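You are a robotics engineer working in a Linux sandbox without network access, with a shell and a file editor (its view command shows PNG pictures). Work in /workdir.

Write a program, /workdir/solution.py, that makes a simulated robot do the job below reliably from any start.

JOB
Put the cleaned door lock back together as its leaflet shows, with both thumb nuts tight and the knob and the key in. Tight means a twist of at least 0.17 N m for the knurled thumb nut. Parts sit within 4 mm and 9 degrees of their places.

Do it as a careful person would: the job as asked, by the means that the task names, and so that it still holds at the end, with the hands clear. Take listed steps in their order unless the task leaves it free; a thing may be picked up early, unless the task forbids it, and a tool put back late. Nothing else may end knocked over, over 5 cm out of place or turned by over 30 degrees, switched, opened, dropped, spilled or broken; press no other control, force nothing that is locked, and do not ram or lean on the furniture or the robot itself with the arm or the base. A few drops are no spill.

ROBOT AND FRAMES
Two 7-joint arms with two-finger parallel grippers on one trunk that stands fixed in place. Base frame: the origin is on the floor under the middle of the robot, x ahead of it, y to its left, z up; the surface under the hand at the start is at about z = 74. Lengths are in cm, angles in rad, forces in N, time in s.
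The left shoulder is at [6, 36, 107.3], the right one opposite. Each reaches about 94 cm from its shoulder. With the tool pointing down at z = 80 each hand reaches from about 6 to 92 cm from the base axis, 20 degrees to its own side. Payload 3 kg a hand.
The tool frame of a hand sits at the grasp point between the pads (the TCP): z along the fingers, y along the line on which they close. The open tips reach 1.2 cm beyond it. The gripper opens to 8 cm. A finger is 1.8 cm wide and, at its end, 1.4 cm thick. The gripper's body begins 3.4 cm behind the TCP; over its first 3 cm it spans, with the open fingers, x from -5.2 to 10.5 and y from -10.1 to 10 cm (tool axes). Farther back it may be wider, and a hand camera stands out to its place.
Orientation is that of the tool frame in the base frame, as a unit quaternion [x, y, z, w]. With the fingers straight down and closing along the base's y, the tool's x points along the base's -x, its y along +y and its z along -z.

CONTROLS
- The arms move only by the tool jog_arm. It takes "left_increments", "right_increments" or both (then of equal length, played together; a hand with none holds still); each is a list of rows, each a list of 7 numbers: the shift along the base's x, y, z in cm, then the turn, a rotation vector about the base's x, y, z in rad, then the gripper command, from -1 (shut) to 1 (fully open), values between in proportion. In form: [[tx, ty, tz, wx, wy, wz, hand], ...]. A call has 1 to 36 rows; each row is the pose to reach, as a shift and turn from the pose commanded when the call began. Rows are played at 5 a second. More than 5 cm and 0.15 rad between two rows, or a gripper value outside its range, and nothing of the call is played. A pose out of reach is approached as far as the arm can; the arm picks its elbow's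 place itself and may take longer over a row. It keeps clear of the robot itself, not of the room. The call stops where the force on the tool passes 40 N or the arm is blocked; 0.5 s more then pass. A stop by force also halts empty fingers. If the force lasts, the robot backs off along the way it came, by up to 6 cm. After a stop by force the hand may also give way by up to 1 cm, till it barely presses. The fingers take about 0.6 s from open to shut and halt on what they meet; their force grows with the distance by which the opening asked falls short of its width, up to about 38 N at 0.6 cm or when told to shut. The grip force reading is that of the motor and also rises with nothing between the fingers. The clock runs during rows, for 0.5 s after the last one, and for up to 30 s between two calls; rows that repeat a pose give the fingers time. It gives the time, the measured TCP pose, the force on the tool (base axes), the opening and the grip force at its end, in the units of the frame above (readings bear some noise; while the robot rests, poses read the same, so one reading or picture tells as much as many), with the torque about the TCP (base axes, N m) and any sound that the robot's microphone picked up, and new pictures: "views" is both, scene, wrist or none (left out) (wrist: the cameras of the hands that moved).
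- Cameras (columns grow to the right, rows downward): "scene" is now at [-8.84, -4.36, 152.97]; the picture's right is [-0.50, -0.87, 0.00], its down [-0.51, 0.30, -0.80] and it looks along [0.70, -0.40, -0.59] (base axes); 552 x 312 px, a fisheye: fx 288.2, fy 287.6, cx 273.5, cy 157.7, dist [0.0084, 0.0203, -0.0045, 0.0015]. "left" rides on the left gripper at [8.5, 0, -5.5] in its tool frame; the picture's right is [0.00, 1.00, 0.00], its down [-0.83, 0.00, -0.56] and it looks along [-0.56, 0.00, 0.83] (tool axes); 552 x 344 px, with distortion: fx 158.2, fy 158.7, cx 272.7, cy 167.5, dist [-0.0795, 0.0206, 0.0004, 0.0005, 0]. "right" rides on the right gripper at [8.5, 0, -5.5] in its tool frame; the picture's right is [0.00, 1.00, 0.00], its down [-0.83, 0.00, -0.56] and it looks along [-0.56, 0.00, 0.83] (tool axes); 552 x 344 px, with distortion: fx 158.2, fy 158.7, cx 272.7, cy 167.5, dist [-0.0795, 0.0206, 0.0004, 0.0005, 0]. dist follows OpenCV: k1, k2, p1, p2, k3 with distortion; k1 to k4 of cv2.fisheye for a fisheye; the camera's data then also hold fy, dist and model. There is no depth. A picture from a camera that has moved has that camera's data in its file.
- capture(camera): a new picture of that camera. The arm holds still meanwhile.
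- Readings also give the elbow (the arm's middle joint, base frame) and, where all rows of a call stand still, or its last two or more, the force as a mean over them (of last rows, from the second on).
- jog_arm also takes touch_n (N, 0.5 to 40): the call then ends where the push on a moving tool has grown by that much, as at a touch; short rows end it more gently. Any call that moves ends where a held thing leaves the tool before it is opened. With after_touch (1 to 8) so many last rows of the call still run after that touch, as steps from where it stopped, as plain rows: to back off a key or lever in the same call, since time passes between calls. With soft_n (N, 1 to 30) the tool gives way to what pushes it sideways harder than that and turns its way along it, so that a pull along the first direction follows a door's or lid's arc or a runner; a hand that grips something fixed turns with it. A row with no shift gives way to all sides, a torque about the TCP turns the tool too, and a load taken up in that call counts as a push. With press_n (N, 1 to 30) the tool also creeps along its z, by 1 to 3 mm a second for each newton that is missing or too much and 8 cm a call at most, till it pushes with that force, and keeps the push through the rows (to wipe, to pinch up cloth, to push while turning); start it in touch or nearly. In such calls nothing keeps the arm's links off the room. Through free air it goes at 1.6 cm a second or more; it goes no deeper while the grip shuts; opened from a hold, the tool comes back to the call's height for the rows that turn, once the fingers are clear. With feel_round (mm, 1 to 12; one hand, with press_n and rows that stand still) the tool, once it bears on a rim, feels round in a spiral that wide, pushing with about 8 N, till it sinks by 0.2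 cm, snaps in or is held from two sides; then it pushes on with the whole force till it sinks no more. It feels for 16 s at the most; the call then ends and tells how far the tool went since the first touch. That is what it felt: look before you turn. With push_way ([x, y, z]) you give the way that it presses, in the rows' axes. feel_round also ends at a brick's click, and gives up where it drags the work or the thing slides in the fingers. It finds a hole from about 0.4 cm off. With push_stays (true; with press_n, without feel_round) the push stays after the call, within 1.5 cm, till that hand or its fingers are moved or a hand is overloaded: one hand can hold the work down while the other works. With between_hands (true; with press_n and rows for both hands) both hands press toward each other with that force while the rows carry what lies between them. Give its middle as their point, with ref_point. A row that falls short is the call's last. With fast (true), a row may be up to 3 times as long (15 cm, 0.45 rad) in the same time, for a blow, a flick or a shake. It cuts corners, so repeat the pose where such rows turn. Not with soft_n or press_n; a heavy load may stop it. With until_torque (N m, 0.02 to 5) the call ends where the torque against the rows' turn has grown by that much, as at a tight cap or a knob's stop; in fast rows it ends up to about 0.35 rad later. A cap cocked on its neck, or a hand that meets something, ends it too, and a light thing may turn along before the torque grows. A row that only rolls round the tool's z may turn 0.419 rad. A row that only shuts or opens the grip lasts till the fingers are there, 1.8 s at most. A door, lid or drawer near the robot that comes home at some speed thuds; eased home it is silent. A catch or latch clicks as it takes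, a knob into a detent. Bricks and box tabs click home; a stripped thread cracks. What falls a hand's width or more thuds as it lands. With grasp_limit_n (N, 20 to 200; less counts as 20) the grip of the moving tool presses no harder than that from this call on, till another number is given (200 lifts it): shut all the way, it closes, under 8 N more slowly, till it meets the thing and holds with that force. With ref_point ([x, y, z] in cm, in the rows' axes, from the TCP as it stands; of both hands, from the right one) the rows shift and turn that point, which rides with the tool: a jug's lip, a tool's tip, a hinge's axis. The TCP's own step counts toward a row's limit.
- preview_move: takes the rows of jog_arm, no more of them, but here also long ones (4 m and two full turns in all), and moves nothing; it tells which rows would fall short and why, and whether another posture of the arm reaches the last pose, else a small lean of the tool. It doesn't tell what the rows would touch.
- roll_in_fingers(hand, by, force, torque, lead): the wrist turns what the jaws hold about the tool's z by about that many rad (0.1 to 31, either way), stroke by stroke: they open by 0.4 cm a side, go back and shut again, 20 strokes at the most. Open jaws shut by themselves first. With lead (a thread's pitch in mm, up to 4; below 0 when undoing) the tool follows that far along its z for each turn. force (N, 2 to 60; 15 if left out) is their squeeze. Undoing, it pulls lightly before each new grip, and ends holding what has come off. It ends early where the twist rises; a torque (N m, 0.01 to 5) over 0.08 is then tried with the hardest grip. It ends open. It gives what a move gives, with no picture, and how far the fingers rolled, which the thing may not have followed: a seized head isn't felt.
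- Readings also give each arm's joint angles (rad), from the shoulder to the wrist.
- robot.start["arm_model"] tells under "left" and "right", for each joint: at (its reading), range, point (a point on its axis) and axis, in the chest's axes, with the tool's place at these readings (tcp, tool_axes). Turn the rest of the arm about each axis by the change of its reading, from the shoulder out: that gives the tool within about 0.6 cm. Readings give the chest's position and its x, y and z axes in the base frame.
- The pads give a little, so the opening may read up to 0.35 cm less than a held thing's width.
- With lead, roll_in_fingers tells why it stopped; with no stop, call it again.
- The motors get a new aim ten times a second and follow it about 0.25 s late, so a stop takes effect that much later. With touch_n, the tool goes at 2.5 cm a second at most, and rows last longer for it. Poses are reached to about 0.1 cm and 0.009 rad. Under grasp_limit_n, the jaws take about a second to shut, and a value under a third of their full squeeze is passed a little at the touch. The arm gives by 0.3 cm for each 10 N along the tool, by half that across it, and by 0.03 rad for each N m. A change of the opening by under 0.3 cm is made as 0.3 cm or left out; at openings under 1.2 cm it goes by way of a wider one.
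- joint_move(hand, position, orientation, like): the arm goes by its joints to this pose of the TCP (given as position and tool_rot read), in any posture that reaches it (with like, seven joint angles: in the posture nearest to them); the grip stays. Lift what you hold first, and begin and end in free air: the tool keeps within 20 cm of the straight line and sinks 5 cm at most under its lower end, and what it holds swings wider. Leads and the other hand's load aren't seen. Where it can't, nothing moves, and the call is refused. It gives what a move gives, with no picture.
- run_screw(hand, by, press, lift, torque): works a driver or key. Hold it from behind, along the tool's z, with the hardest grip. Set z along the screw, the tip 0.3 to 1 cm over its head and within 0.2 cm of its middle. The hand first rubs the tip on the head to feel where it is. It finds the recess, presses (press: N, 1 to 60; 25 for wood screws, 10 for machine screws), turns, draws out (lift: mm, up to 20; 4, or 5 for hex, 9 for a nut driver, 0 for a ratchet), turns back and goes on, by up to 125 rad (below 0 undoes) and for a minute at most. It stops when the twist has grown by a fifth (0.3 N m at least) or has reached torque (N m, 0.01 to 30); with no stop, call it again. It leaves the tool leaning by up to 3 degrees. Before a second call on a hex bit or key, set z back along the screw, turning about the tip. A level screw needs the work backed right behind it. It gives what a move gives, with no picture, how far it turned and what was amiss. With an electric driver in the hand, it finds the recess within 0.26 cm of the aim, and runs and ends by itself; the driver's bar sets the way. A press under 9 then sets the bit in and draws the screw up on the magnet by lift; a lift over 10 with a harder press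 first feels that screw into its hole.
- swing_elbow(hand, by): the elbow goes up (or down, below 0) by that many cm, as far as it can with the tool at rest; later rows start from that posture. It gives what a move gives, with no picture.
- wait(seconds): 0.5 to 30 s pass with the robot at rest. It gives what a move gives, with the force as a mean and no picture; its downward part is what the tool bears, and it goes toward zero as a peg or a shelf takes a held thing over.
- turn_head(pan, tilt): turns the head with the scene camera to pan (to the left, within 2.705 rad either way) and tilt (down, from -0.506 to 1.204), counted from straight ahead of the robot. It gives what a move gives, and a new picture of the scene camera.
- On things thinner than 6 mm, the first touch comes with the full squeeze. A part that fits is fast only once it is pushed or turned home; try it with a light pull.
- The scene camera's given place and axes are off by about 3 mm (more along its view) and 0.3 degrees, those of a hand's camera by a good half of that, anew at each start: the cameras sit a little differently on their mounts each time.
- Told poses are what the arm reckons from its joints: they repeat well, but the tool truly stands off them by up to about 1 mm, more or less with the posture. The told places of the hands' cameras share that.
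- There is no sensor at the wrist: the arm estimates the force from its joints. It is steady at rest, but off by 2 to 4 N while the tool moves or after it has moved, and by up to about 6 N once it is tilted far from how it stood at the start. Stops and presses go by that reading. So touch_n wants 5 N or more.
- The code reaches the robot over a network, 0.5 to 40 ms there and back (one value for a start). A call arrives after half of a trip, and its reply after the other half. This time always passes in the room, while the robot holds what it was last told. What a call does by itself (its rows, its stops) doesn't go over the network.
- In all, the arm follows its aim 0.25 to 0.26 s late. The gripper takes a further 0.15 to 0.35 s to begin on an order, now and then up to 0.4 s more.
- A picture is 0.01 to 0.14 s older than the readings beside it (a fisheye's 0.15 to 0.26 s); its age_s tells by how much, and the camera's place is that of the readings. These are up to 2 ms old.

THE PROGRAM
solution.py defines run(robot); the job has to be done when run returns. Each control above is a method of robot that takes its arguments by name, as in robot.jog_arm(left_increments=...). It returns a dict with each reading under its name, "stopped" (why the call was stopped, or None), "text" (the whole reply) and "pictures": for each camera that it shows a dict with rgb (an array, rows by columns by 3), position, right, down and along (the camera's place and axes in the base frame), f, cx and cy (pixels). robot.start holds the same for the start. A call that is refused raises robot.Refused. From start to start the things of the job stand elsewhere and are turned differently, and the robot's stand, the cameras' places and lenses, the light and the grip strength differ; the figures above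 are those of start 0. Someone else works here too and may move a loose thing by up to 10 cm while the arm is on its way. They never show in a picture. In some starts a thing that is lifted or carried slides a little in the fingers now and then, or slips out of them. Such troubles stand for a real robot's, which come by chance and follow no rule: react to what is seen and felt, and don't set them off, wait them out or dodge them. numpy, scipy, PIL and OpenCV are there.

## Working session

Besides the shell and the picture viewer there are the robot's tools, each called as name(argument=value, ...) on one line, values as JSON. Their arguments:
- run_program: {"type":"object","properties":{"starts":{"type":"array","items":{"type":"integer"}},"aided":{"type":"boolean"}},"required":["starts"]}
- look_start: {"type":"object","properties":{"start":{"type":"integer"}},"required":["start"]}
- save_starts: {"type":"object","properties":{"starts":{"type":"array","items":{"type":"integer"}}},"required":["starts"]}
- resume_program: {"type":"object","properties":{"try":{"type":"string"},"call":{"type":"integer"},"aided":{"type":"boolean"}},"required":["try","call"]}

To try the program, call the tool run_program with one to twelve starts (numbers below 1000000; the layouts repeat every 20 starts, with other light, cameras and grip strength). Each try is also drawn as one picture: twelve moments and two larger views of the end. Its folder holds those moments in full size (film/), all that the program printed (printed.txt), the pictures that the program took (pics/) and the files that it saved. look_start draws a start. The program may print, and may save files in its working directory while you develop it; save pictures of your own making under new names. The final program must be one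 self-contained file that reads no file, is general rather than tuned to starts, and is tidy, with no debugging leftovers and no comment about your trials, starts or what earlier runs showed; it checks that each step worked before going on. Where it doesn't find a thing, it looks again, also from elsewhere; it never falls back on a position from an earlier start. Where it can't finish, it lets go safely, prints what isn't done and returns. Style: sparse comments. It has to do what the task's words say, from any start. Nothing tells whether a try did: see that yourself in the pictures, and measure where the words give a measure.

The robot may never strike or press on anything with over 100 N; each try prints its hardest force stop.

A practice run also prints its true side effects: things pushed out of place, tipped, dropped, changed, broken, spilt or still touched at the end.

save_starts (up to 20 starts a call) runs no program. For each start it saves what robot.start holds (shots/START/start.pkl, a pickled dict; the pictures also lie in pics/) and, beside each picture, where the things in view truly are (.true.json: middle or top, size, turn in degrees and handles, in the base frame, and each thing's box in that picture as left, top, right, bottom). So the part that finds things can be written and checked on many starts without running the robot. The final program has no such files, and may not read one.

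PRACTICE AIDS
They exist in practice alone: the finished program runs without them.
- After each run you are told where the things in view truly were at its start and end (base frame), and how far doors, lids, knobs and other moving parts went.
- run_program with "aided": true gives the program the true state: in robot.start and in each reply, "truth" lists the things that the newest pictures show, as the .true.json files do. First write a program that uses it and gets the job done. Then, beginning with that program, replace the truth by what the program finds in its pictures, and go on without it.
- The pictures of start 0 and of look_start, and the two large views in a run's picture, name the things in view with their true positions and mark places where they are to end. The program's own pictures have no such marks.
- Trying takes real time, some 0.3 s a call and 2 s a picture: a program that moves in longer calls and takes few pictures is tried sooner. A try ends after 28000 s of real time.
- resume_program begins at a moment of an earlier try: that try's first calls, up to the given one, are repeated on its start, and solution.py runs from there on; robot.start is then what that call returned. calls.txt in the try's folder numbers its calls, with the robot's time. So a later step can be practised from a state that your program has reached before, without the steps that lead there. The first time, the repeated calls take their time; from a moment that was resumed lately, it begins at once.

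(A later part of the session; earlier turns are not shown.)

```bash
cd /workdir && cat src/d_arm.py src/e_parts.py src/b_shapes.py
```

```text
WORK_SPOT = (45, -5, 74.9)
CAMERA = np.array([8.5, 0, -5.5])


def camera_at(point, yaw, pitch=0.0):
    """The tool pose that puts the hand's camera at a point."""
    axes = tool_axes(yaw, pitch)
    return frame(point - axes @ CAMERA, axes)


class Arm:
    """One arm with its hand camera. Its poses are in the board's frame, which it takes to lie at origin."""

    def __init__(self, robot, side):
        self.robot, self.side = robot, side
        self.outward = 1 if side == "left" else -1
        model = robot.start["arm_model"][side]
        chest = frame(robot.start["chest position"], np.array(robot.start["chest axes"]).T)
        self.zero, self.limits = np.array(model["at"]), np.array(model["range"])
        self.pivots, self.axes = apply(chest, model["point"]), unit(np.array(model["axis"]) @ chest[:3, :3].T)
        self.zero_pose = chest @ frame(model["tcp"], Rotation.from_matrix(np.array(model["tool_axes"]).T).as_matrix())
        self.mount, self.origin, self.calibrated = np.eye(4), frame(WORK_SPOT), False
        self.read(robot.start)
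        self.commanded, self.opening = self.told, 8.0

    @property
    def pose(self):
        return inv(self.origin) @ self.told

    @property
    def aim(self):
        return inv(self.origin) @ self.commanded

    def read(self, reply):
        def own(name):
            return np.array(reply[f"{self.side}_{name}"])

        self.told = frame(own("position"), Rotation.from_quat(own("tool_rot")).as_matrix())
        self.joints, self.width = own("joint angles"), float(own("width"))
        self.force, self.torque = own("contact_force"), own("ft_torque")
        return reply

    def chain(self, joints):
        """The tool's pose, and each joint's pivot and axis."""
        moved, pivots, axes = np.eye(4), [], []
        for pivot, axis, by in zip(self.pivots, self.axes, joints - self.zero):
            pivots.append(apply(moved, pivot))
            axes.append(moved[:3, :3] @ axis)
            spin = turn(axis * by)
            moved = moved @ frame(pivot - spin @ pivot, spin)
        return moved @ self.zero_pose, np.array(pivots), np.array(axes)

    def solve(self, pose, joints):
        """Joint angles for a pose, with the third joint left as it is."""
        joints, free = np.array(joints, float), [0, 1, 3, 4, 5, 6]
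        for _ in range(25):
            at, pivots, axes = self.chain(joints)
            error = np.r_[(pose[:3, 3] - at[:3, 3]) / 30, cv2.Rodrigues(pose[:3, :3] @ at[:3, :3].T)[0].ravel()]
            if np.abs(error).max() < 1e-3:
                joints[6] = (joints[6] - self.limits[6].mean() + np.pi) % (2 * np.pi) - np.pi + self.limits[6].mean()
                return joints
            jacobian = np.c_[np.cross(axes, at[:3, 3] - pivots) / 30, axes][free]
            step = np.linalg.solve(jacobian @ jacobian.T + 1e-4 * np.eye(6), jacobian @ error)
            joints[free] += step * min(1, 0.6 / np.abs(step).max())
        return None

    def posture(self, pose, caution=1.0):
        """A posture clear of the joints' ends, with the elbow up and not out toward the room."""
        pose = self.origin @ pose
        to = pose[:3, 3] - self.pivots[0]
        heading = np.arctan2(to[1], to[0]) * self.axes[0, 2]
        guess = np.array([heading, 0.4, 0, 2.2, 0, 0.6, 0])
        guess[6] = rotvec(inv(self.chain(guess)[0]) @ pose)[2]
        for swing in (0, 0.3, -0.3, 0.6, -0.6, 0.9, -0.9):
            guess[2] = swing
            joints = self.solve(pose, guess)
            if joints is None:
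                if swing == 0:
                    return None
                continue
            margin = np.minimum(joints - self.limits[:, 0], self.limits[:, 1] - joints)
            elbow_out = (self.chain(joints)[1][3, 1] - self.pivots[0, 1]) * self.outward
            if np.all(margin + 0.1 * (1 - caution) > [0.1, 0.1, 0.1, 0.015, 0.1, 0.1, 0.25]) and elbow_out < 3.5:
                return joints
        return None

    def order(self, control, **arguments):
        try:
            return getattr(self.robot, control)(**arguments)
        except self.robot.Refused as refusal:
            raise Trouble(f"the {self.side} arm refuses: {refusal}") from None

    def swing_to(self, pose):
        joints, pose = self.posture(pose, 0), self.origin @ pose
        if joints is None:
            raise Trouble(f"the {self.side} arm can't reach that far")
        reply = self.read(self.order("joint_move", hand=self.side, position=pose[:3, 3].tolist(), like=joints.tolist(),
                                     orientation=Rotation.from_matrix(pose[:3, :3]).as_quat().tolist()))
        self.commanded = self.told if reply["stopped"] else pose
        if reply["stopped"]:
            raise Trouble(f"the {self.side} arm was stopped: {reply['stopped']}")

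    def straighten(self, clear):
        """Takes out, above a height, the twist that the upper arm has gathered. A folded arm bears less of it."""
        for height in (clear + 6, clear + 3, clear + 1.3):
            raised = shifted(self.aim, Z * max(0, height - self.aim[2, 3]))
            joints = self.posture(raised, 0)
            if joints is not None:
                twisted_too_far = abs(joints[2] - self.joints[2]) > (0.3 if joints[3] > 2.8 else 0.8)
                if twisted_too_far and not self.move(raised, 4.5, rest=0):
                    self.swing_to(raised)
                return

    def off(self, pose):
        """How far the tool is from a pose, a tenth of a radian counting as a centimetre."""
        return np.linalg.norm(twist_between(self.pose, pose) * np.repeat([1, 10], 3))

    def follow(self, poses, **options):
        """Goes through the poses, a fifth of a second each; tells why it stopped on the way, if it did."""
        while poses:
            bridge = self.line_to(poses[0], 4.6)[:-1]
            way = (bridge + poses)[:24]
            rows = [[*twist_between(self.commanded, self.origin @ pose).tolist(), self.opening / 4 - 1] for pose in way]
            reply = self.read(self.order("jog_arm", **{f"{self.side}_increments": rows}, **options))
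            short, done = "out of reach" in reply["text"], len(way)
            self.commanded = self.told if reply["stopped"] or short else self.origin @ way[-1]
            if short:
                done -= np.argmin([self.off(pose) for pose in way[::-1]])
            if reply["stopped"] or self.off(way[done - 1]) > 2.8:
                return (reply["stopped"] or "out of reach").split(";")[0]
            poses = poses[max(1, done - len(bridge)):]
        return None

    def line_to(self, pose, step=3.0, start=None):
        start = self.aim if start is None else start
        twist = twist_between(start, pose)
        count = int(np.ceil(max(np.linalg.norm(twist[:3]) / step, np.linalg.norm(twist[3:]) / 0.14, 0.5)))
        return [twisted(start, twist * (i + 1) / count, start[:3, 3]) for i in range(count)]

    def way_to(self, goal, step):
        """Poses from here to the goal, much as turning each joint evenly would give them."""
        joints = next((found for found in (self.posture(goal, caution) for caution in (1, 0)) if found is not None), None)
        if joints is None:
            raise Trouble(f"the {self.side} arm can't reach that far")
        count = max(np.linalg.norm((goal - self.aim)[:3, 3]) / step, np.abs(joints - self.joints).max() / 0.1)
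        shares = np.linspace(0, 1, int(count) + 2)
        way = [inv(self.origin) @ self.chain(self.joints + share * (joints - self.joints))[0] for share in shares]
        first, last = twist_between(way[0], self.aim), twist_between(way[-1], goal)
        return [twisted(pose, first + share * (last - first), pose[:3, 3]) for share, pose in zip(shares, way)]

    def move(self, pose, step=3.0, rest=1, **options):
        return self.follow(self.line_to(pose, step) + [pose] * rest, **options)

    def settle(self, pose, within=0.035):
        """Goes to the pose and takes out what friction leaves of the way."""
        self.move(pose, step=1.5)
        for _ in range(3):
            if self.off(pose) > 0.8:
                raise Trouble(f"the {self.side} hand doesn't get to its place")
            error = twist_between(self.pose, pose)
            if np.linalg.norm(error[:2]) < within and abs(error[2]) < 0.1 and np.linalg.norm(error[3:]) < within / 7:
                break
            self.move(twisted(self.aim, 0.8 * np.clip(error, -0.15, 0.15), self.aim[:3, 3]))

    def set_opening(self, opening):
        self.opening = float(np.clip(opening, 0, 8))
        return self.follow([self.aim] * 3)

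    def roll(self, **options):
        reply = self.read(self.order("roll_in_fingers", hand=self.side, **options))
        self.commanded, self.opening = self.told, self.width
        return reply["stopped"]

    def look(self):
        return View(self.order("capture", camera=self.side)["pictures"][self.side], self)


def spins(axis, count, about=(0, 0, 0)):
    return [twisted(HOME, np.r_[0, 0, 0, axis * 2 * np.pi * i / count], np.array(about)) for i in range(count)]


def grips_at(points, closings, approaches, widths, depths, costs, aside=0.0, askew=np.eye(3)):
    """Ways to hold a part: the tool's pose in the part's frame as it comes and as it holds, the width and a cost.

    depths tell how far the points lie beyond the TCP; askew is a turn of the tool that shutting the jaws takes out.
    """
    grips = np.recarray(len(closings), [("tool", float, (4, 4)), ("holding", float, (4, 4)), ("width", float), ("cost", float)])
    axes = np.stack([np.cross(closings, approaches), closings, approaches], -1)
    offsets = np.outer(aside, X) - np.outer(depths, Z)
    for poses, turned in ((grips.holding, axes), (grips.tool, axes @ askew)):
        poses[:] = HOME
        poses[:, :3, :3], poses[:, :3, 3] = turned, points + (turned @ offsets[..., None])[..., 0]
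    grips.width, grips.cost = widths, costs
    return grips


def from_above(point, closing, width, depth, pitches=(0,), turns=2, cost=0.0):
    closings = np.repeat([spin[:3, :3] @ closing for spin in spins(Z, turns)], len(pitches), 0)
    pitches = np.tile(rad(pitches), turns)
    approaches = Rotation.from_rotvec(closings * pitches[:, None]).apply(-Z)
    return grips_at(point, closings, approaches, width, depth, cost + 4 * np.abs(pitches))


def pinches(points, closings, width, cost=0.0):
    return [(np.array(point, float), closing, width, cost) for point in points for closing in closings]


def around(axis, start):
    return [turn(axis * rad(by)) @ start for by in range(0, 180, 10)]


class Part:
    """A loose part. place is where it belongs and entry the height of its underside when it starts to go in.

    grips are fit for putting it in, and holds are lines through it at whose ends it may be pinched to move it about.
    alike are the turns that leave it the same, stand is a pose that the board offers it, and least is the merit
    that a sighting of it must have.
    """

    def __init__(self, name, shape, material, place, entry, grips, holds=(), alike=(HOME,), stand=None, least=0.68):
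        self.name, self.shape, self.material, self.place, self.entry = name, shape, material, frame(place), entry
        self.grips, self.holds, self.alike = np.hstack(grips).view(np.recarray), holds, alike
        self.stand = None if stand is None else frame(stand)
        self.tall, self.least = bool(shape.high[2] > 3), least
        self.pose, self.merit, self.not_at = None, 0.0, []
        self.sure = self.astray = self.fitted = False

    def carrying(self, rng, count=40000):
        """Many grips from above on the part as it lies, some shallow, off the middle or askew."""
        points, closings, widths, costs = (np.array(column) for column in zip(*self.holds))
        up = self.pose[2, :3]
        odds = np.maximum(0.8 - np.abs(closings @ up), 1e-6) ** 2
        chosen = rng.choice(len(odds), count, p=odds / odds.sum())
        closings = closings[chosen] * rng.choice([-1, 1], (count, 1))
        pitches = rng.uniform(-1, 1, (count, 1)) * rng.choice([0.2, 0.95], (count, 1))
        approaches = Rotation.from_rotvec(closings * pitches).apply(unit(closings * (closings @ up)[:, None] - up + 1e-9))
        depths = rng.uniform(0.3, 1.05, count)
        aside, roll, yaw = (rng.uniform(-1, 1, (count, 3)) * (rng.random((count, 3)) < 0.5) * [0.6, 0.4, 0.25]).T
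        costs = (costs[chosen] + 2 * np.maximum(0, depths - 0.6) + 6 * np.maximum(0, depths - 0.9)
                 + 2 * np.abs(aside) + 4 * np.abs(roll) + 5 * np.abs(yaw))
        askew = Rotation.from_rotvec(np.outer(roll, X) + np.outer(yaw, Z)).as_matrix()
        return grips_at(points[chosen], closings, approaches, widths[chosen], depths, costs, aside, askew)

    def allows(self, grip, opening):
        """Whether the hand keeps clear of the part, both open and, but for the pads, shut."""
        for tool, width in ((grip.tool, opening - 0.25), (grip.holding, grip.width + 0.24)):
            points, boxes = apply(inv(tool), self.shape.skin)[:, None], hand_boxes(width)
            if np.any(np.all((points > boxes[:, 0]) & (points < boxes[:, 1]), 2)):
                return False
        return True

    @property
    def centre(self):
        return apply(self.pose, self.shape.centre)

    def on_stand(self, pose):
        return (self.stand is not None and np.linalg.norm((pose - self.stand)[:3, 3]) < 0.6
                and self.nearest(pose, self.stand)[:3, :3].trace() > 2.9)

    def righted(self, pose):
        return max((pose @ turned for turned in self.alike), key=lambda other: round(other[2, 2], 3))

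    def nearest(self, pose, to):
        """Of the poses that look like this one, that which is least turned from another."""
        return max((pose @ turned for turned in self.alike), key=lambda other: np.sum(other[:3, :3] * to[:3, :3]))

    def apart(self, a, b):
        probes = self.shape.probes[0][:16] + self.shape.centre
        return np.linalg.norm(apply(self.nearest(a, b), probes) - apply(b, probes), axis=1).max()


def lock_parts():
    """The parts, in the leaflet's order."""
    # At the higher slants the knob's ball hides its spindle from the hand's camera.
    slants = (0, 12, -12, 24, -24, 36, -36, 48, -48, 60, -60)
    lever = dict(grips=[from_above(point, closing, width, depth, cost=cost + extra)
                        for point, closing, width, cost in (((-1.2, 0, 0.17), Y, 2.56, 0), ((0, 0, 0.17), X, 5.76, 1))
                        for depth, extra in ((0.95, 0), (1.1, 0.7))],
                 holds=pinches([(-2, 0, 0.22), (-1.2, 0, 0.22), (-0.2, 0, 0.22), (-1.2, 0, 0.13)], [Y], 2.56)
                 + pinches([(0, 0, 0.22), (0, 0, 0.13)], [X], 5.76, 0.5),
                 alike=spins(X, 2, LEVER.centre))
    # The cover hangs level only if the jaws shut about along the line from its boss to its middle.
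    balanced = [(np.array([*HUB, 0.9]), turn(Z * rad(45 + by)) @ X, 2.78, abs(by) / 10)
                for by in (0, 10, -10, 20, -20)]
    nut = dict(grips=[from_above((0, 0, 0.87), Y, 2.38, 0.6, turns=24)], alike=spins(Z, 24),
               holds=pinches([(0, 0, 0.75), (0, 0, 1.0)], around(Z, X), 2.38)
               + pinches([(0, 0, 0.65), *[(*(0.5 * way[:2] * s), 0.65) for way in (X, Y) for s in (1, -1)]], [Z], 1.3, 1))
    return [
        Part("dead bolt", DEAD_BOLT, "blue", (-3.67, -1.6, SEAT), RIM, [from_above((-4.95, 0, 0.85), Y, 2.56, 0.6)],
             pinches([(x, 0, z) for x in (-4.8, -3.8, -2.8) for z in (0.5, 1.1)], [Y], 2.56)
             + pinches([(-1, 0, 0.2), (0.3, 0, 0.2)], [Y], 2.2, 1)
             + pinches([(-3.85, y, 1.15) for y in (-0.7, 0, 0.7)], [X], 3.3, 1)
             + pinches([(-3.4, y, 0.77) for y in (-0.7, 0, 0.7)], [Z], 1.55, 1)),
        Part("brass lever", LEVER, "brass", (-1.28, -1.6, 0.8), 1.75, stand=(*BRASS_REST, 1), **lever),
        Part("copper lever", LEVER, "copper", (-1.28, -1.6, 1.17), 1.75, stand=(*COPPER_REST, 1), **lever),
        Part("latch", LATCH, "brass", (-2.54, 2.4, SEAT), RIM, [from_above((0.1, 0, 0.7), Y, 0.8, 0.85)],
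             pinches([(x, 0, z) for x in (-2, -0.7, 0.5) for z in (0.35, 0.7)], [Y], 0.8)
             + pinches([(-4.2, 0, 0.5), (-4.2, 0, 1.1)], [Y], 1.76, 1.5) + pinches([(2.3, 0, 0.45)], [Y], 4.04, 1)
             + pinches([(4.07, y, z) for y in (-1.6, 1.6) for z in (0.3, 0.55)], [X], 4.61, 1)
             + pinches([(-0.8, 0, 0.53)], [Z], 1.07, 1)),
        Part("follower", FOLLOWER, "brass", (*HUB, SEAT), 1.25, [from_above((0, 0, 1.32), Y, 1.64, 0.93, turns=24)],
             pinches([(0, 0, 0.25), (0, 0, 0.8), (0, 0, 1.32)], around(Z, X), 1.64)
             + 4 * pinches([(0, 0, 0.7)], [Y], 2.7, 0.5)
             + 2 * pinches([(x, y, 0.79) for x in (-0.35, 0.35) for y in (-0.35, 0.35)], [Z], 1.58, 0.5), spins(Z, 2)),
        Part("spring", SPRING, "steel", (5.5, 2.4, SEAT), 1.25, [from_above((-0.3, 0, 0.6), Y, 1.16, 0.9)],
             pinches([(x, 0, 0.6) for x in (-0.8, 0, 0.8)], around(X, Y), 1.16) + 5 * pinches([(0, 0, 0.6)], [X], 3.0, 1.5),
             [a @ b for a in spins(X, 72, SPRING.centre) for b in spins(Z, 2)], least=0.5),
        Part("cover", COVER, "black", (0, 0, 2.08), STUD_TOP,
             [from_above(point, closing, width, 0.66, cost=cost) for point, closing, width, cost in balanced], balanced, stand=(*COVER_REST, 1)),
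        Part("first nut", NUT, "steel", (*STUDS[0], 2.36), STUD_TOP, **nut),
        Part("second nut", NUT, "steel", (*STUDS[1], 2.36), STUD_TOP, **nut),
        Part("key", KEY, "steel", (*KEYHOLE, SEAT), 2.35,
             [from_above((0, 0, 5.6), Y, 0.44, 0.35, slants), from_above((0, 0, 5.6), X, 2.4, 0.7, slants, cost=2)],
             3 * pinches([(0, 0, 5.6)], [X], 2.4) + 3 * pinches([(0, 0, 5.6)], [Y], 0.44)
             + pinches([(0, 0, 3.4), (0, 0, 2.3)], around(Z, X)[::3], 0.56, 1),
             stand=(*KEY_HOLDER, 0), least=0.5),
        Part("knob", KNOB, "brass", (*HUB, 0.85), 3.4, [from_above((0, 0, 4.95), Y, 4.4, 0.34, [slant], 24, cost=2.5 * (slant > 12)) for slant in slants],
             pinches([(0, 0, 4.95)], around(Z, X), 4.4), spins(Z, 4), (*KNOB_HOLDER, 0.3), least=0.6)]


# The lock's frame lies under the middle of the case, with the bolts' heads toward -x and the latch at +y.
# The board's frame is the same while the case stands where it was found.
FLOOR, SEAT, LEDGE, RIM, STUD_TOP = 0.3, 0.4, 2.0, 2.3, 3.0
STUDS = ((-5.0, 0.7), (5.4, -2.4))
PIN, HUB, KEYHOLE = (0.7, -1.6), (2.2, 2.4), (-1.4, -3.8)
TABLE, HOME = -0.9, np.eye(4)
KNOB_HOLDER, KEY_HOLDER = (14.8, 3.2), (22.6, 3.2)
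BRASS_REST, COPPER_REST, COVER_REST = (15, -6), (15, -12), (-18, 6.5)

CASE = Shape(
    Prism(0, FLOOR, box(-7.5, 7.5, -5, 5)),
    Prism(FLOOR, RIM, np.array([(-7.5, -3.0), (-7.5, -5), (7.5, -5), (7.5, 5), (-7.5, 5), (-7.5, 3.4), (-7.15, 3.4),
                                (-7.15, 4.65), (7.15, 4.65), (7.15, -4.65), (-7.15, -4.65), (-7.15, -3.0)])),
    Prism(FLOOR, RIM, box(-7.5, -7.15, -0.2, 1.4)),
    *[Prism(FLOOR, LEDGE, box(6.58, 7.15, 4.05, 4.65) * signs) for signs in itertools.product((1, -1), (1, -1))],
    *[Prism(FLOOR, LEDGE, disc(*stud, 0.47)) for stud in STUDS],
    *[Prism(LEDGE, STUD_TOP - 0.1, disc(*stud, 0.29)) for stud in STUDS],
    Prism(FLOOR, 1.75, disc(*PIN, 0.27)),
    Prism(FLOOR, 0.43, disc(*HUB, 1.1), disc(*HUB, 0.9)),
    Prism(FLOOR, 0.4, disc(*KEYHOLE, 0.6), disc(*KEYHOLE, 0.42)),
    *[Prism(FLOOR, 0.7, box(-4.6, -4.1, 2.4 + 0.48 * s, 2.4 + 0.82 * s)) for s in (1, -1)],
    *[Prism(FLOOR, 0.55, box(4.9, 6.6, 2.4 + 0.63 * s, 2.4 + 0.92 * s)) for s in (1, -1)],
    spacing=0.12, cell=0.05)
DEAD_BOLT = Shape(
    Prism(0, 1.55, box(-5.5, -2.2, -1.28, 1.28)),
    Prism(0, 0.3, box(-2.2, 5.47, -1.1, 1.1), box(2.88, 4.72, -0.36, 0.36)),
    Prism(0.3, 1.23, disc(0.67, 0, 0.25)), spacing=0.1)
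LEVER = Shape(Prism(
    0, 0.35, mirrored((-2.9, 1.0), (-2.82, 1.19), (-2.62, 1.28), (0.45, 1.28), (2.28, 0.83), (2.62, 0.62), (2.86, 0.2)),
    disc(1.98, 0, 0.33), mirrored((-2.1, 0.57), (-1.32, 0.57), (-1.32, 0.28), (-0.82, 0.28), (-0.82, 0.57), (-0.05, 0.57))))
LATCH = Shape(
    Prism(0, 1.55, np.array([(-6.4, -0.88), (-6.4, -0.35), (-5.33, 0.88), (-3.67, 0.88), (-3.67, -0.88)])),
    Prism(0, 1.07, box(-3.67, 1.77, -0.4, 0.4)),
    Prism(0, 0.82, box(1.77, 6.38, -2.02, 2.02), box(2.2, 5.83, -1.59, 1.59)), spacing=0.1)
FOLLOWER = Shape(
    Prism(0, 1.58, disc(0, 0, 0.82), box(-0.4, 0.4, -0.4, 0.4)),
    *[Prism(0.38, 0.92, box(-0.25, 0.25, 0.7 * s, 1.35 * s)) for s in (1, -1)], spacing=0.06)
SPRING = Shape(Prism(-1.5, 1.5, disc(0, 0.6, 0.58), axis=0), spacing=0.06)
COVER = Shape(
    Prism(0, 0.28, box(-7.04, 7.04, -4.53, 4.53), *[disc(*stud, 0.33) for stud in STUDS], disc(*HUB, 0.57),
          disc(*KEYHOLE, 0.38), box(-2.68, -1.7, KEYHOLE[1] - 0.22, KEYHOLE[1] + 0.22)),
    Prism(0.28, 1.4, disc(*HUB, 1.39), disc(*HUB, 0.57)), spacing=0.12, cell=0.05)
NUT = Shape(Prism(0, 0.43, disc(0, 0, 0.72), disc(0, 0, 0.28)), Prism(0.43, 1.3, disc(0, 0, 1.19), disc(0, 0, 0.28)),
            spacing=0.06)
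KEY = Shape(
    Prism(0, 4.6, disc(0, 0, 0.28)),
    Prism(-0.22, 0.22, disc(0, 5.6, 1.2), disc(0, 5.6, 0.72), axis=1),
    Prism(-0.12, 0.12, box(-1.2, -0.2, 0.3, 1.2), axis=1), spacing=0.06)
KNOB = Shape(
    Prism(0, 2.55, box(-0.35, 0.35, -0.35, 0.35)), Prism(2.55, 2.95, disc(0, 0, 1.03)),
    Prism(2.95, 3.8, disc(0, 0, 0.8)), Ball((0, 0, 5.0), (2.17, 2.17, 1.47)), spacing=0.06, painted=(2.5, np.inf))
KNOB_STEM = Shape(*KNOB.solids[:2], spacing=0.05)
HOLDERS = Shape(
    Prism(0, 3.0, box(-2.2, 2.2, -2.2, 2.2) + KNOB_HOLDER, disc(*KNOB_HOLDER, 0.6)),
    Prism(0, 2.0, box(-2.35, 2.35, -1.6, 1.6) + KEY_HOLDER),
    *[Prism(0, 0.95, box(x - 0.4, x + 0.4, -3.5, 3.5) + COVER_REST) for x in (-4, 4)],
    *[Prism(0, 0.95, box(x - 0.38, x + 0.38, -0.9, 0.9) + rest) for x in (-1.35, 1.3) for rest in (BRASS_REST, COPPER_REST)],
    spacing=0.12, cell=0.08)
BOARD = Shape(Prism(TABLE, 0, box(-26.5, 26.5, -19.5, 13.5)), spacing=0.16, cell=0.15)
```

```bash
cd /workdir && cat src/f_scene.py src/g_worker.py
```

```text
class Heights:
    """How high things stand over each spot of the table."""

    CELL, LOW, SIZE = 0.1, np.array([-52, -36]), (1040, 760)

    def __init__(self, values=None):
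        self.values = np.full(self.SIZE, TABLE, np.float32) if values is None else values
        self.widened = {}

    @classmethod
    def cells(cls, points):
        cells = np.rint((points[..., :2] - cls.LOW) / cls.CELL).astype(int)
        return tuple(np.clip(cells[..., i], 0, cls.SIZE[i] - 1) for i in (0, 1))

    def adding(self, things):
        values = self.values.copy()
        for shape, pose in things:
            points = apply(pose, shape.shell)
            np.maximum.at(values, self.cells(points), np.float32(points[:, 2]))
        return Heights(values)

    def at(self, points, margin=0.0):
        if margin not in self.widened:
            size = 2 * round(margin / self.CELL) + 1
            self.widened[margin] = cv2.dilate(self.values, cv2.getStructuringElement(cv2.MORPH_ELLIPSE, (size, size)))
        return self.widened[margin][self.cells(points)]

    def gap(self, points, margin=0.0):
        return (points[:, 2] - self.at(points, margin)).min()

    def gaps(self, piece, tools, openings, margin):
        points = hand_points()[piece]
        spread, wide, clear = (0, 0.25 + 2 * margin, 0.15 + margin) if piece == "body" else (0.5, margin, 0.05)
        local = points + spread * np.reshape(openings, (-1, 1, 1)) * np.sign(points) * Y
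        placed = local @ tools[:, :3, :3].transpose(0, 2, 1) + tools[:, None, :3, 3]
        return (placed[..., 2] - self.at(placed, wide)).min(1) - clear

    def room(self, tool, opening, margin, fingers=True):
        """How far the hand could come down before it is too near to something."""
        return min(self.gaps(piece, tool[None], opening, margin)[0] for piece in (hand_points() if fingers else ["body"]))

    def fits(self, tools, openings, margin):
        """At which of many poses the hand has room."""
        free = np.ones(len(tools), bool)
        for piece in hand_points():
            free[free] = self.gaps(piece, tools[free], openings[free], margin) > 0
        return free


class Scene:
    """What lies where, in the board's frame. lock is the pose of the case, which stands loose."""

    def __init__(self):
        self.parts, self.lock = lock_parts(), HOME
        self.bare = Heights()
        corners = Heights.cells(np.array([BOARD.low, BOARD.high]))
        self.bare.values[tuple(slice(low, high + 1) for low, high in corners)] = 0
        self.mark_surroundings(np.zeros(Heights.SIZE, bool))

    @property
    def loose(self):
        return [part for part in self.parts if not part.fitted]

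    def named(self, name):
        return next(part for part in self.parts if part.name == name)

    def place(self, part):
        return self.lock @ part.place

    def things(self, *but):
        return [(CASE, self.lock)] + [(p.shape, p.pose) for p in self.parts if p.pose is not None and p not in but]

    def blockers(self, *but):
        return self.things(*but) + [(HOLDERS, HOME), (BOARD, HOME)]

    def heights(self, *but, hopeful=False):
        return (self.low_sided if hopeful else self.fixed).adding(self.things(*but))

    def move_lock(self, lock):
        for part in self.parts:
            if part.fitted:
                part.pose = lock @ inv(self.lock) @ part.pose
        self.lock = lock

    def mark_surroundings(self, around):
        """Things behind the board count as leaning back like the leaflet; those beside it as high or, in hope, as low."""
        depth = cv2.distanceTransform(np.uint8(around), cv2.DIST_L2, 3) * Heights.CELL
        x, y = np.meshgrid(*[low + Heights.CELL * np.arange(size) for low, size in zip(Heights.LOW, Heights.SIZE)],
                           indexing="ij")
        behind = (y > BOARD.high[1]) & (np.abs(x) < BOARD.high[0] + 1)
        self.around = around
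        self.fixed, self.low_sided = (
            Heights(np.float32(np.where(around, np.where(behind, TABLE + 2.1 * depth, beside), self.bare.values)))
            .adding([(HOLDERS, HOME)]) for beside in (7.5, 2.0))

    def map_surroundings(self, views, cell=0.4):
        """Marks where large things cover the table beside and behind the board."""
        high = Heights.LOW + Heights.CELL * np.array(Heights.SIZE)
        hull = Hull(views, "table", np.r_[Heights.LOW, TABLE], np.r_[high, TABLE + 0.1], cell)
        x, y = hull.grid[:, :, 0, 0], hull.grid[:, :, 0, 1]
        covered = (hull.values[..., 0] < 0.03) & (y > BOARD.low[1] - 1)
        covered &= (np.abs(x) > BOARD.high[0] + 0.8) | (y > BOARD.high[1] + 0.8)
        covered = ndimage.binary_closing(np.pad(covered, 12, "edge"), np.ones((4, 4)))
        covered = ndimage.binary_opening(covered, np.ones((12, 12)))[12:-12, 12:-12]
        self.mark_surroundings(cv2.resize(np.uint8(covered), Heights.SIZE[::-1], interpolation=cv2.INTER_NEAREST) > 0)

    def hull(self, part, views, low, high, cell, astray=False):
        """Where the part's material shows, known things aside. A part astray may lie in or on other things."""
        top = 4.0 + 3.4 * part.tall + 1.5 * astray
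        hull = Hull(views, part.material, np.r_[low, TABLE], np.r_[high, top], cell, None if astray else part.shape)
        if astray:
            known = Heights().adding(self.things(part, *[p for p in self.parts if p.material != part.material])[1:])
            hull.values[hull.grid[..., 2] < known.at(hull.grid, 0.2)] = 0
        else:
            hull.values[Heights().adding(self.things(part)).at(hull.grid, 0.5) > TABLE + 0.01] = 0
        return hull

    def locate(self, part, views, hull, allowed, blockers, guesses=(), count=300, astray=False):
        """The pose that explains the views best, and how well."""
        shape, rng, effort = part.shape, np.random.default_rng(0), 3 if astray else 1

        def refined(pose, play=FREE):
            centre = apply(pose, shape.centre)
            seeing = [view for view in views if sample(view.unblocked, view.project(centre[None]))[0] > 0.5]
            seeing = sorted(seeing, key=lambda view: np.linalg.norm(view.eye - centre))[:6 if astray else 4]
            near = [(other, at) for other, at in blockers
                    if np.linalg.norm(apply(at, other.centre) - centre) < other.radius + shape.radius + 6]
            pose, support = fit(shape, pose, seeing, play, others=near, reaches=(5, 3.5, 2.5, 1.5, 1.5))
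            pose, centre = part.righted(pose), apply(pose, shape.centre)
            sunk = max(0, -self.bare.gap(apply(pose, shape.skin)) - 0.15)
            colour = hull.match(shape, pose[None, :3, :3], centre[None])[0]
            return pose, support + 0.5 * colour + 0.15 * part.on_stand(pose) - sunk - ~allowed(centre)

        guesses = [pose for pose in (*guesses, part.stand) if pose is not None and allowed(apply(pose, shape.centre))]
        for pose in hull.search(shape, self.bare.at, allowed, count * effort, (0, 0.4, 1, 2.3) if astray else (0, 0, 1)):
            if len(guesses) < 9 * effort and all(part.apart(pose, other) > 0.6 for other in guesses):
                guesses.append(pose)
        best = max(map(refined, guesses), key=SCORE)
        for _ in range(6 * effort):
            twist = rng.normal(size=6) * np.repeat([0.25, min(0.3, 0.4 / shape.radius)], 3)
            best = max(best, refined(twisted(best[0], twist, apply(best[0], shape.centre))), key=SCORE)
        for flip in (spins(axis, 2, shape.centre)[1] for axis in (X, Y)):
            best = max(best, refined(best[0] @ flip), key=SCORE)
        if angle(best[0][:3, 2], Z) < rad(14):
            level = twisted(best[0], np.r_[0, 0, 0, rotvec(aligning(best[0][:3, 2], Z))], apply(best[0], shape.centre))
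            level = refined(level, UPRIGHT)
            ground = part.stand[2, 3] if part.on_stand(level[0]) else self.bare.at(apply(level[0], shape.skin)).max()
            if abs(level[0][2, 3] - ground) < 0.25:
                level = refined(shifted(level[0], Z * (ground - level[0][2, 3])), LEVEL)[0], level[1]
            best = level if level[1] > best[1] - (0.2 if shape is KNOB else 0.05) else best
        return best

    def survey(self, views, parts, sought=None):
        """Finds the parts anew in views of the whole board: large ones first, and of the small ones that sought."""
        for part in parts:
            part.pose, part.sure = None, False
        for part in sorted(parts, key=lambda p: (p.stand is None, -max(p.shape.radius, 2), p is not sought, -p.least)):
            def allowed(points):
                free = ~self.around[Heights.cells(points)] & (self.bare.at(points, 9.0) > TABLE / 2)
                for spot in part.not_at:
                    free &= np.linalg.norm(points[..., :2] - spot[:2], axis=-1) > 1.5
                return free

            hull = self.hull(part, views, BOARD.low[:2] - 11, BOARD.high[:2] + 11, 0.3)
            part.pose, part.merit = self.locate(part, views, hull, allowed, self.blockers(part), count=800)

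    def inspect(self, part, views, astray=False):
        """The pose of a part near where it is thought to be, and how well that explains the views."""
        spot, reach = part.centre[:2], 7 if astray else 3

        def allowed(points):
            return np.linalg.norm(points[..., :2] - spot, axis=-1) < reach

        span = part.shape.radius + reach
        evidence = views, self.hull(part, views, spot - span, spot + span, 0.2, astray), allowed, self.blockers(part)
        pose, merit = self.locate(part, *evidence, [part.pose], astray=astray)
        if part.shape is SPRING and not astray and self.locate(self.named("first nut"), *evidence)[1] > merit:
            return pose, 0.0
        return pose, merit

    def gone(self, part, views):
        """Whether the views should show the part where it is thought to be, and don't."""
        points = part.shape.probes[0] + part.shape.centre
        points, shares = apply(part.pose, points[part.shape.paints(points)]), []
        for view in views:
            seen = view.sees(points, self.blockers())
            if seen.sum() >= 15 and np.linalg.norm(view.eye - part.centre) < 28:
                shares.append(sample(view.colours[part.material], view.project(points[seen])).mean())
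        return bool(shares) and max(shares) < 0.12

    def track_lock(self, views, guesses):
        """Follows the case to the best fit from the guesses, if that is good; tells how good."""
        def refined(guess):
            others = [(p.shape, guess @ inv(self.lock) @ p.pose if p.fitted else p.pose) for p in self.parts if p.pose is not None]
            return fit(CASE, guess, views, LEVEL, others=others, reaches=(5, 3, 2, 1.5))

        best = max(map(refined, guesses), key=SCORE)
        lock, support = max([best] + [refined(best[0] @ frame(0.35 * way)) for way in (X, -X, Y, -Y)], key=SCORE)
        if support > 0.3:
            self.move_lock(lock)
        return support

    def seating(self, part, views):
        """How a part lies at its place, how sure that is, and whether it sits there as it should."""
        place, others = self.place(part), self.blockers(part)
        level = fit(part.shape, place, views, LEVEL, others=others)
        free = max((fit(part.shape, guess, views, others=others) for guess in (part.pose, level[0])), key=SCORE)
        pose, support = level if level[1] > min(0.45, free[1] - 0.05) else free
        return pose, support, support > 0.2 and self.sits(part, pose)

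    def sits(self, part, pose):
        """Whether a pose is near enough to the part's place. The knob's heading doesn't show once it is in."""
        place, shape = self.place(part), part.shape
        off = apply(pose, shape.centre) - apply(place, shape.centre)
        turned = np.linalg.norm(twist_between(place, part.nearest(pose, place))[3:5 if shape is KNOB else 6])
        height, limit = (0.13, rad(2.5)) if shape is COVER else (0.3, rad(10 if shape.radius < 2.3 else 7))
        return np.hypot(*off[:2]) < 0.27 + 0.08 * part.tall and abs(off[2]) < height and turned < limit


# The ways to where the hands wait, in the base frame. The left one's keeps its elbow off the wall.
PARKING = {"left": [(48, 33, 112), (33, 34, 120)], "right": [(40, -52, 105)]}
TALLEST = 7.2


class Worker:
    """Moves one arm at a time about the scene, and looks with it, while the other waits aside."""

    def __init__(self, robot):
        self.scene, self.right, self.left = Scene(), Arm(robot, "right"), Arm(robot, "left")
        self.arm, self.held, self.in_hand, self.case_lost = self.right, None, None, False
        self.rows = itertools.cycle([(-19, -6, 7), (-22, -2, 12), (-14, -2, 10)])

    def begin(self):
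        for arm in (self.left, self.right):
            self.rise(arm)
        self.park(self.left)
        for spot in ((-5, 0, 31), (-5, -14, 31), (-5, 14, 31), (5, 0, 28), (-14, 0, 28)):
            self.arm.swing_to(camera_at(np.array(spot), 0, rad(15)))
            lock, support = find_case(self.arm.look())
            if support > 0.28:
                self.right.origin = self.left.origin = self.right.origin @ lock
                return self.calibrate()
        raise Trouble("the lock case is not to be seen")

    def rise(self, arm):
        arm.move(shifted(arm.aim, Z * max(0, 20 - arm.aim[2, 3])), step=4.5)

    def park(self, arm):
        self.rise(arm)
        for spot in PARKING[arm.side]:
            arm.swing_to(inv(arm.origin) @ frame(spot, tool_axes(0)))

    def use(self, arm):
        if arm is not self.arm:
            self.park(self.arm)
            self.arm = arm
            for spot in PARKING[arm.side][-2::-1]:
                arm.swing_to(inv(arm.origin) @ frame(spot, tool_axes(0)))
            arm.swing_to(camera_at(np.array([0, -6, 28]), rad(90)))
        if not arm.calibrated:
            self.calibrate()

    def calibrate(self):
        """Finds the camera's seat and the lock's place from views all round, and its height by a touch on the rim."""
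        arm, lock, views = self.arm, self.scene.lock, []
        for bearing, yaw in ((-50, -45), (10, 20), (50, 90), (130, 90), (180, 180), (240, 225)):
            pose = lock @ camera_at(Z * 14.3 - turn(Z * rad(bearing)) @ X * 6.5, rad(yaw))
            if arm.posture(pose) is not None and self.scene.heights().room(pose, 8, 0.8) > 0:
                self.travel(pose, 8)
                views.append(arm.look())
        if arm is self.right:
            calibrate(arm, views, lock, [])
            above = frame((0, CASE.low[1] + 0.2, RIM + 2.2), tool_axes(rad(90)))
            self.travel(above, 0)
            arm.move(shifted(above, -2 * Z), step=0.1, touch_n=5)
            arm.origin = shifted(arm.origin, Z * (arm.pose[2, 3] - RIM - 1.33))
            self.left.origin = arm.origin
        if calibrate(arm, views, lock, self.scene.things()[1:]) < 0.3:
            raise Trouble("the case doesn't look as it should")
        arm.calibrated = True

    def room(self, heights, tool):
        gap = heights.room(tool, self.arm.opening, 0.5)
        if self.held is None:
            return min(gap, tool[2, 3] - TALLEST - 0.3)
        points = apply(tool @ self.in_hand, self.held.shape.skin)
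        return min(gap, heights.gap(points, 0.6) - 0.08 * self.held.shape.radius, points[:, 2].min() - 1.5)

    def travel(self, goal, opening=None):
        """Goes up, across and down, clear of everything; an empty hand takes the new opening once it is up."""
        arm, heights, step = self.arm, self.scene.heights(self.held), 4.5 if self.held is None else 2.5
        if self.held is None:
            arm.straighten(TALLEST)
        way = arm.way_to(goal, 0.8 * step)
        cruise = max(pose[2, 3] + 1.2 - self.room(heights, pose) for pose in way)
        way = [shifted(pose, Z * max(0, cruise - pose[2, 3])) for pose in way]
        stop = arm.move(way[0], step, rest=0) if way[0][2, 3] > arm.aim[2, 3] + 0.5 else None
        arm.opening = arm.opening if opening is None else opening
        way = [arm.aim] + way[1:] + [way[-1]]
        stop = stop or arm.follow([pose for a, b in zip(way, way[1:]) for pose in arm.line_to(b, step, a)])
        if not stop and way[-1][2, 3] > goal[2, 3] + 0.01:
            stop = arm.move(goal, 0.5, touch_n=8) if goal[2, 3] < TALLEST else arm.move(goal, step)
        if stop:
            raise Trouble(f"the {arm.side} arm was stopped on its way: {stop}")

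    def viewpoint(self, centre, whole, taken):
        """A pose from which to see the centre and, if may be, the whole round it, not at the bearings taken; and its bearing."""
        def off(a, b):
            return abs((a - b + np.pi) % (2 * np.pi) - np.pi)

        def cost(option):
            bearing, yaw, radius = option
            crowding = sum(max(0, rad(80) - off(bearing, other)) for other in taken)
            cut_off = max(0, ((centre - whole) @ turn(Z * yaw)[:, 0]).max() - radius * np.cos(bearing - yaw) - 2.8)
            return 4 * crowding + 0.6 * cut_off + off(yaw, facing) - 0.1 * off(bearing, yaw) + 0.4 * abs(radius - 8.5)

        heights, facing = self.scene.heights(), np.arctan2(*-self.arm.aim[1::-1, 0])
        options = [(yaw + aside, yaw, radius) for yaw in rad(np.arange(0, 360, 30))
                   for aside in rad([-80, -55, -30, 0, 30, 55, 80]) for radius in (8.5, 5, 12)]
        for bearing, yaw, radius in sorted(options, key=cost):
            pose = camera_at(centre * [1, 1, 0] + Z * 14.5 - turn(Z * bearing) @ X * radius, yaw)
            if heights.room(pose, 8, 0.6) > 0 and self.arm.posture(pose) is not None:
                return pose, bearing
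        raise Trouble("there is nowhere to look from")

    def look_round(self, centre, whole, taken):
        views = []
        for _ in range(3):
            pose, bearing = self.viewpoint(centre, whole, taken)
            self.travel(pose, 8)
            views.append(self.arm.look())
            taken.append(bearing)
        return views

    def survey(self, sought=None):
        """Looks the whole table over, each time from other spots, and finds the case and the loose parts anew."""
        self.use(self.right)
        scene, views = self.scene, []
        for y, way in zip(next(self.rows), (1, -1, 1)):
            if y > 0:
                scene.map_surroundings(views)
            for x in (-22 * way, 0, 22 * way):
                for back, yaw in itertools.product((0, 4, 8), (90, 120, 60, 150, 30)):
                    pose = camera_at(np.array([x - np.sign(x) * back, y, 22]), rad(yaw), rad(10))
                    if scene.heights().room(pose, 8, 0.8) > 0.5 and self.arm.posture(pose) is not None:
                        self.travel(pose, 8)
                        views.append(self.arm.look())
                        break
        scene.map_surroundings(views)
        central = sorted(views, key=lambda view: np.linalg.norm(view.eye - scene.lock[:3, 3]))[:3]
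        self.case_lost = False
        if scene.track_lock(central, [scene.lock]) < 0.3:
            scene.track_lock(central, [find_case(view)[0] @ turned for view in central for turned in spins(Z, 2)])
        scene.survey(views, [part for part in scene.loose if not part.sure or scene.gone(part, views)], sought)

    def find(self, part):
        """Makes sure from near by how a loose part lies, and that nothing round it has been moved."""
        self.use(self.right)
        scene = self.scene
        if part.pose is None:
            self.survey()
        for attempt in range(6):
            spot, whole, taken = part.centre, apply(part.pose, part.shape.corners), []
            views = self.look_round(spot, whole, taken)
            pose, merit = scene.inspect(part, views)
            if merit < part.least + 0.05 and (part.astray or merit > 0.35):
                views += self.look_round(spot, whole, taken)
                pose, merit = max((scene.inspect(part, views, astray) for astray in (False, True)), key=SCORE)
            if merit < part.least:
                part.not_at = part.not_at[-2:] + [spot]
                self.survey(part)
                if part.astray and attempt == 1:
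                    part.pose = scene.lock @ frame(Z * RIM / 2 - part.shape.centre)
                continue
            part.pose, part.merit = pose, merit
            part.sure = np.linalg.norm((part.centre - spot)[:2]) < 3
            if attempt == 0 and any(other.merit > other.least and scene.gone(other, views) for other in scene.loose):
                self.survey(part)
            if part.sure:
                part.not_at = []
                return
        raise Trouble(f"the {part.name} is not to be found")
```

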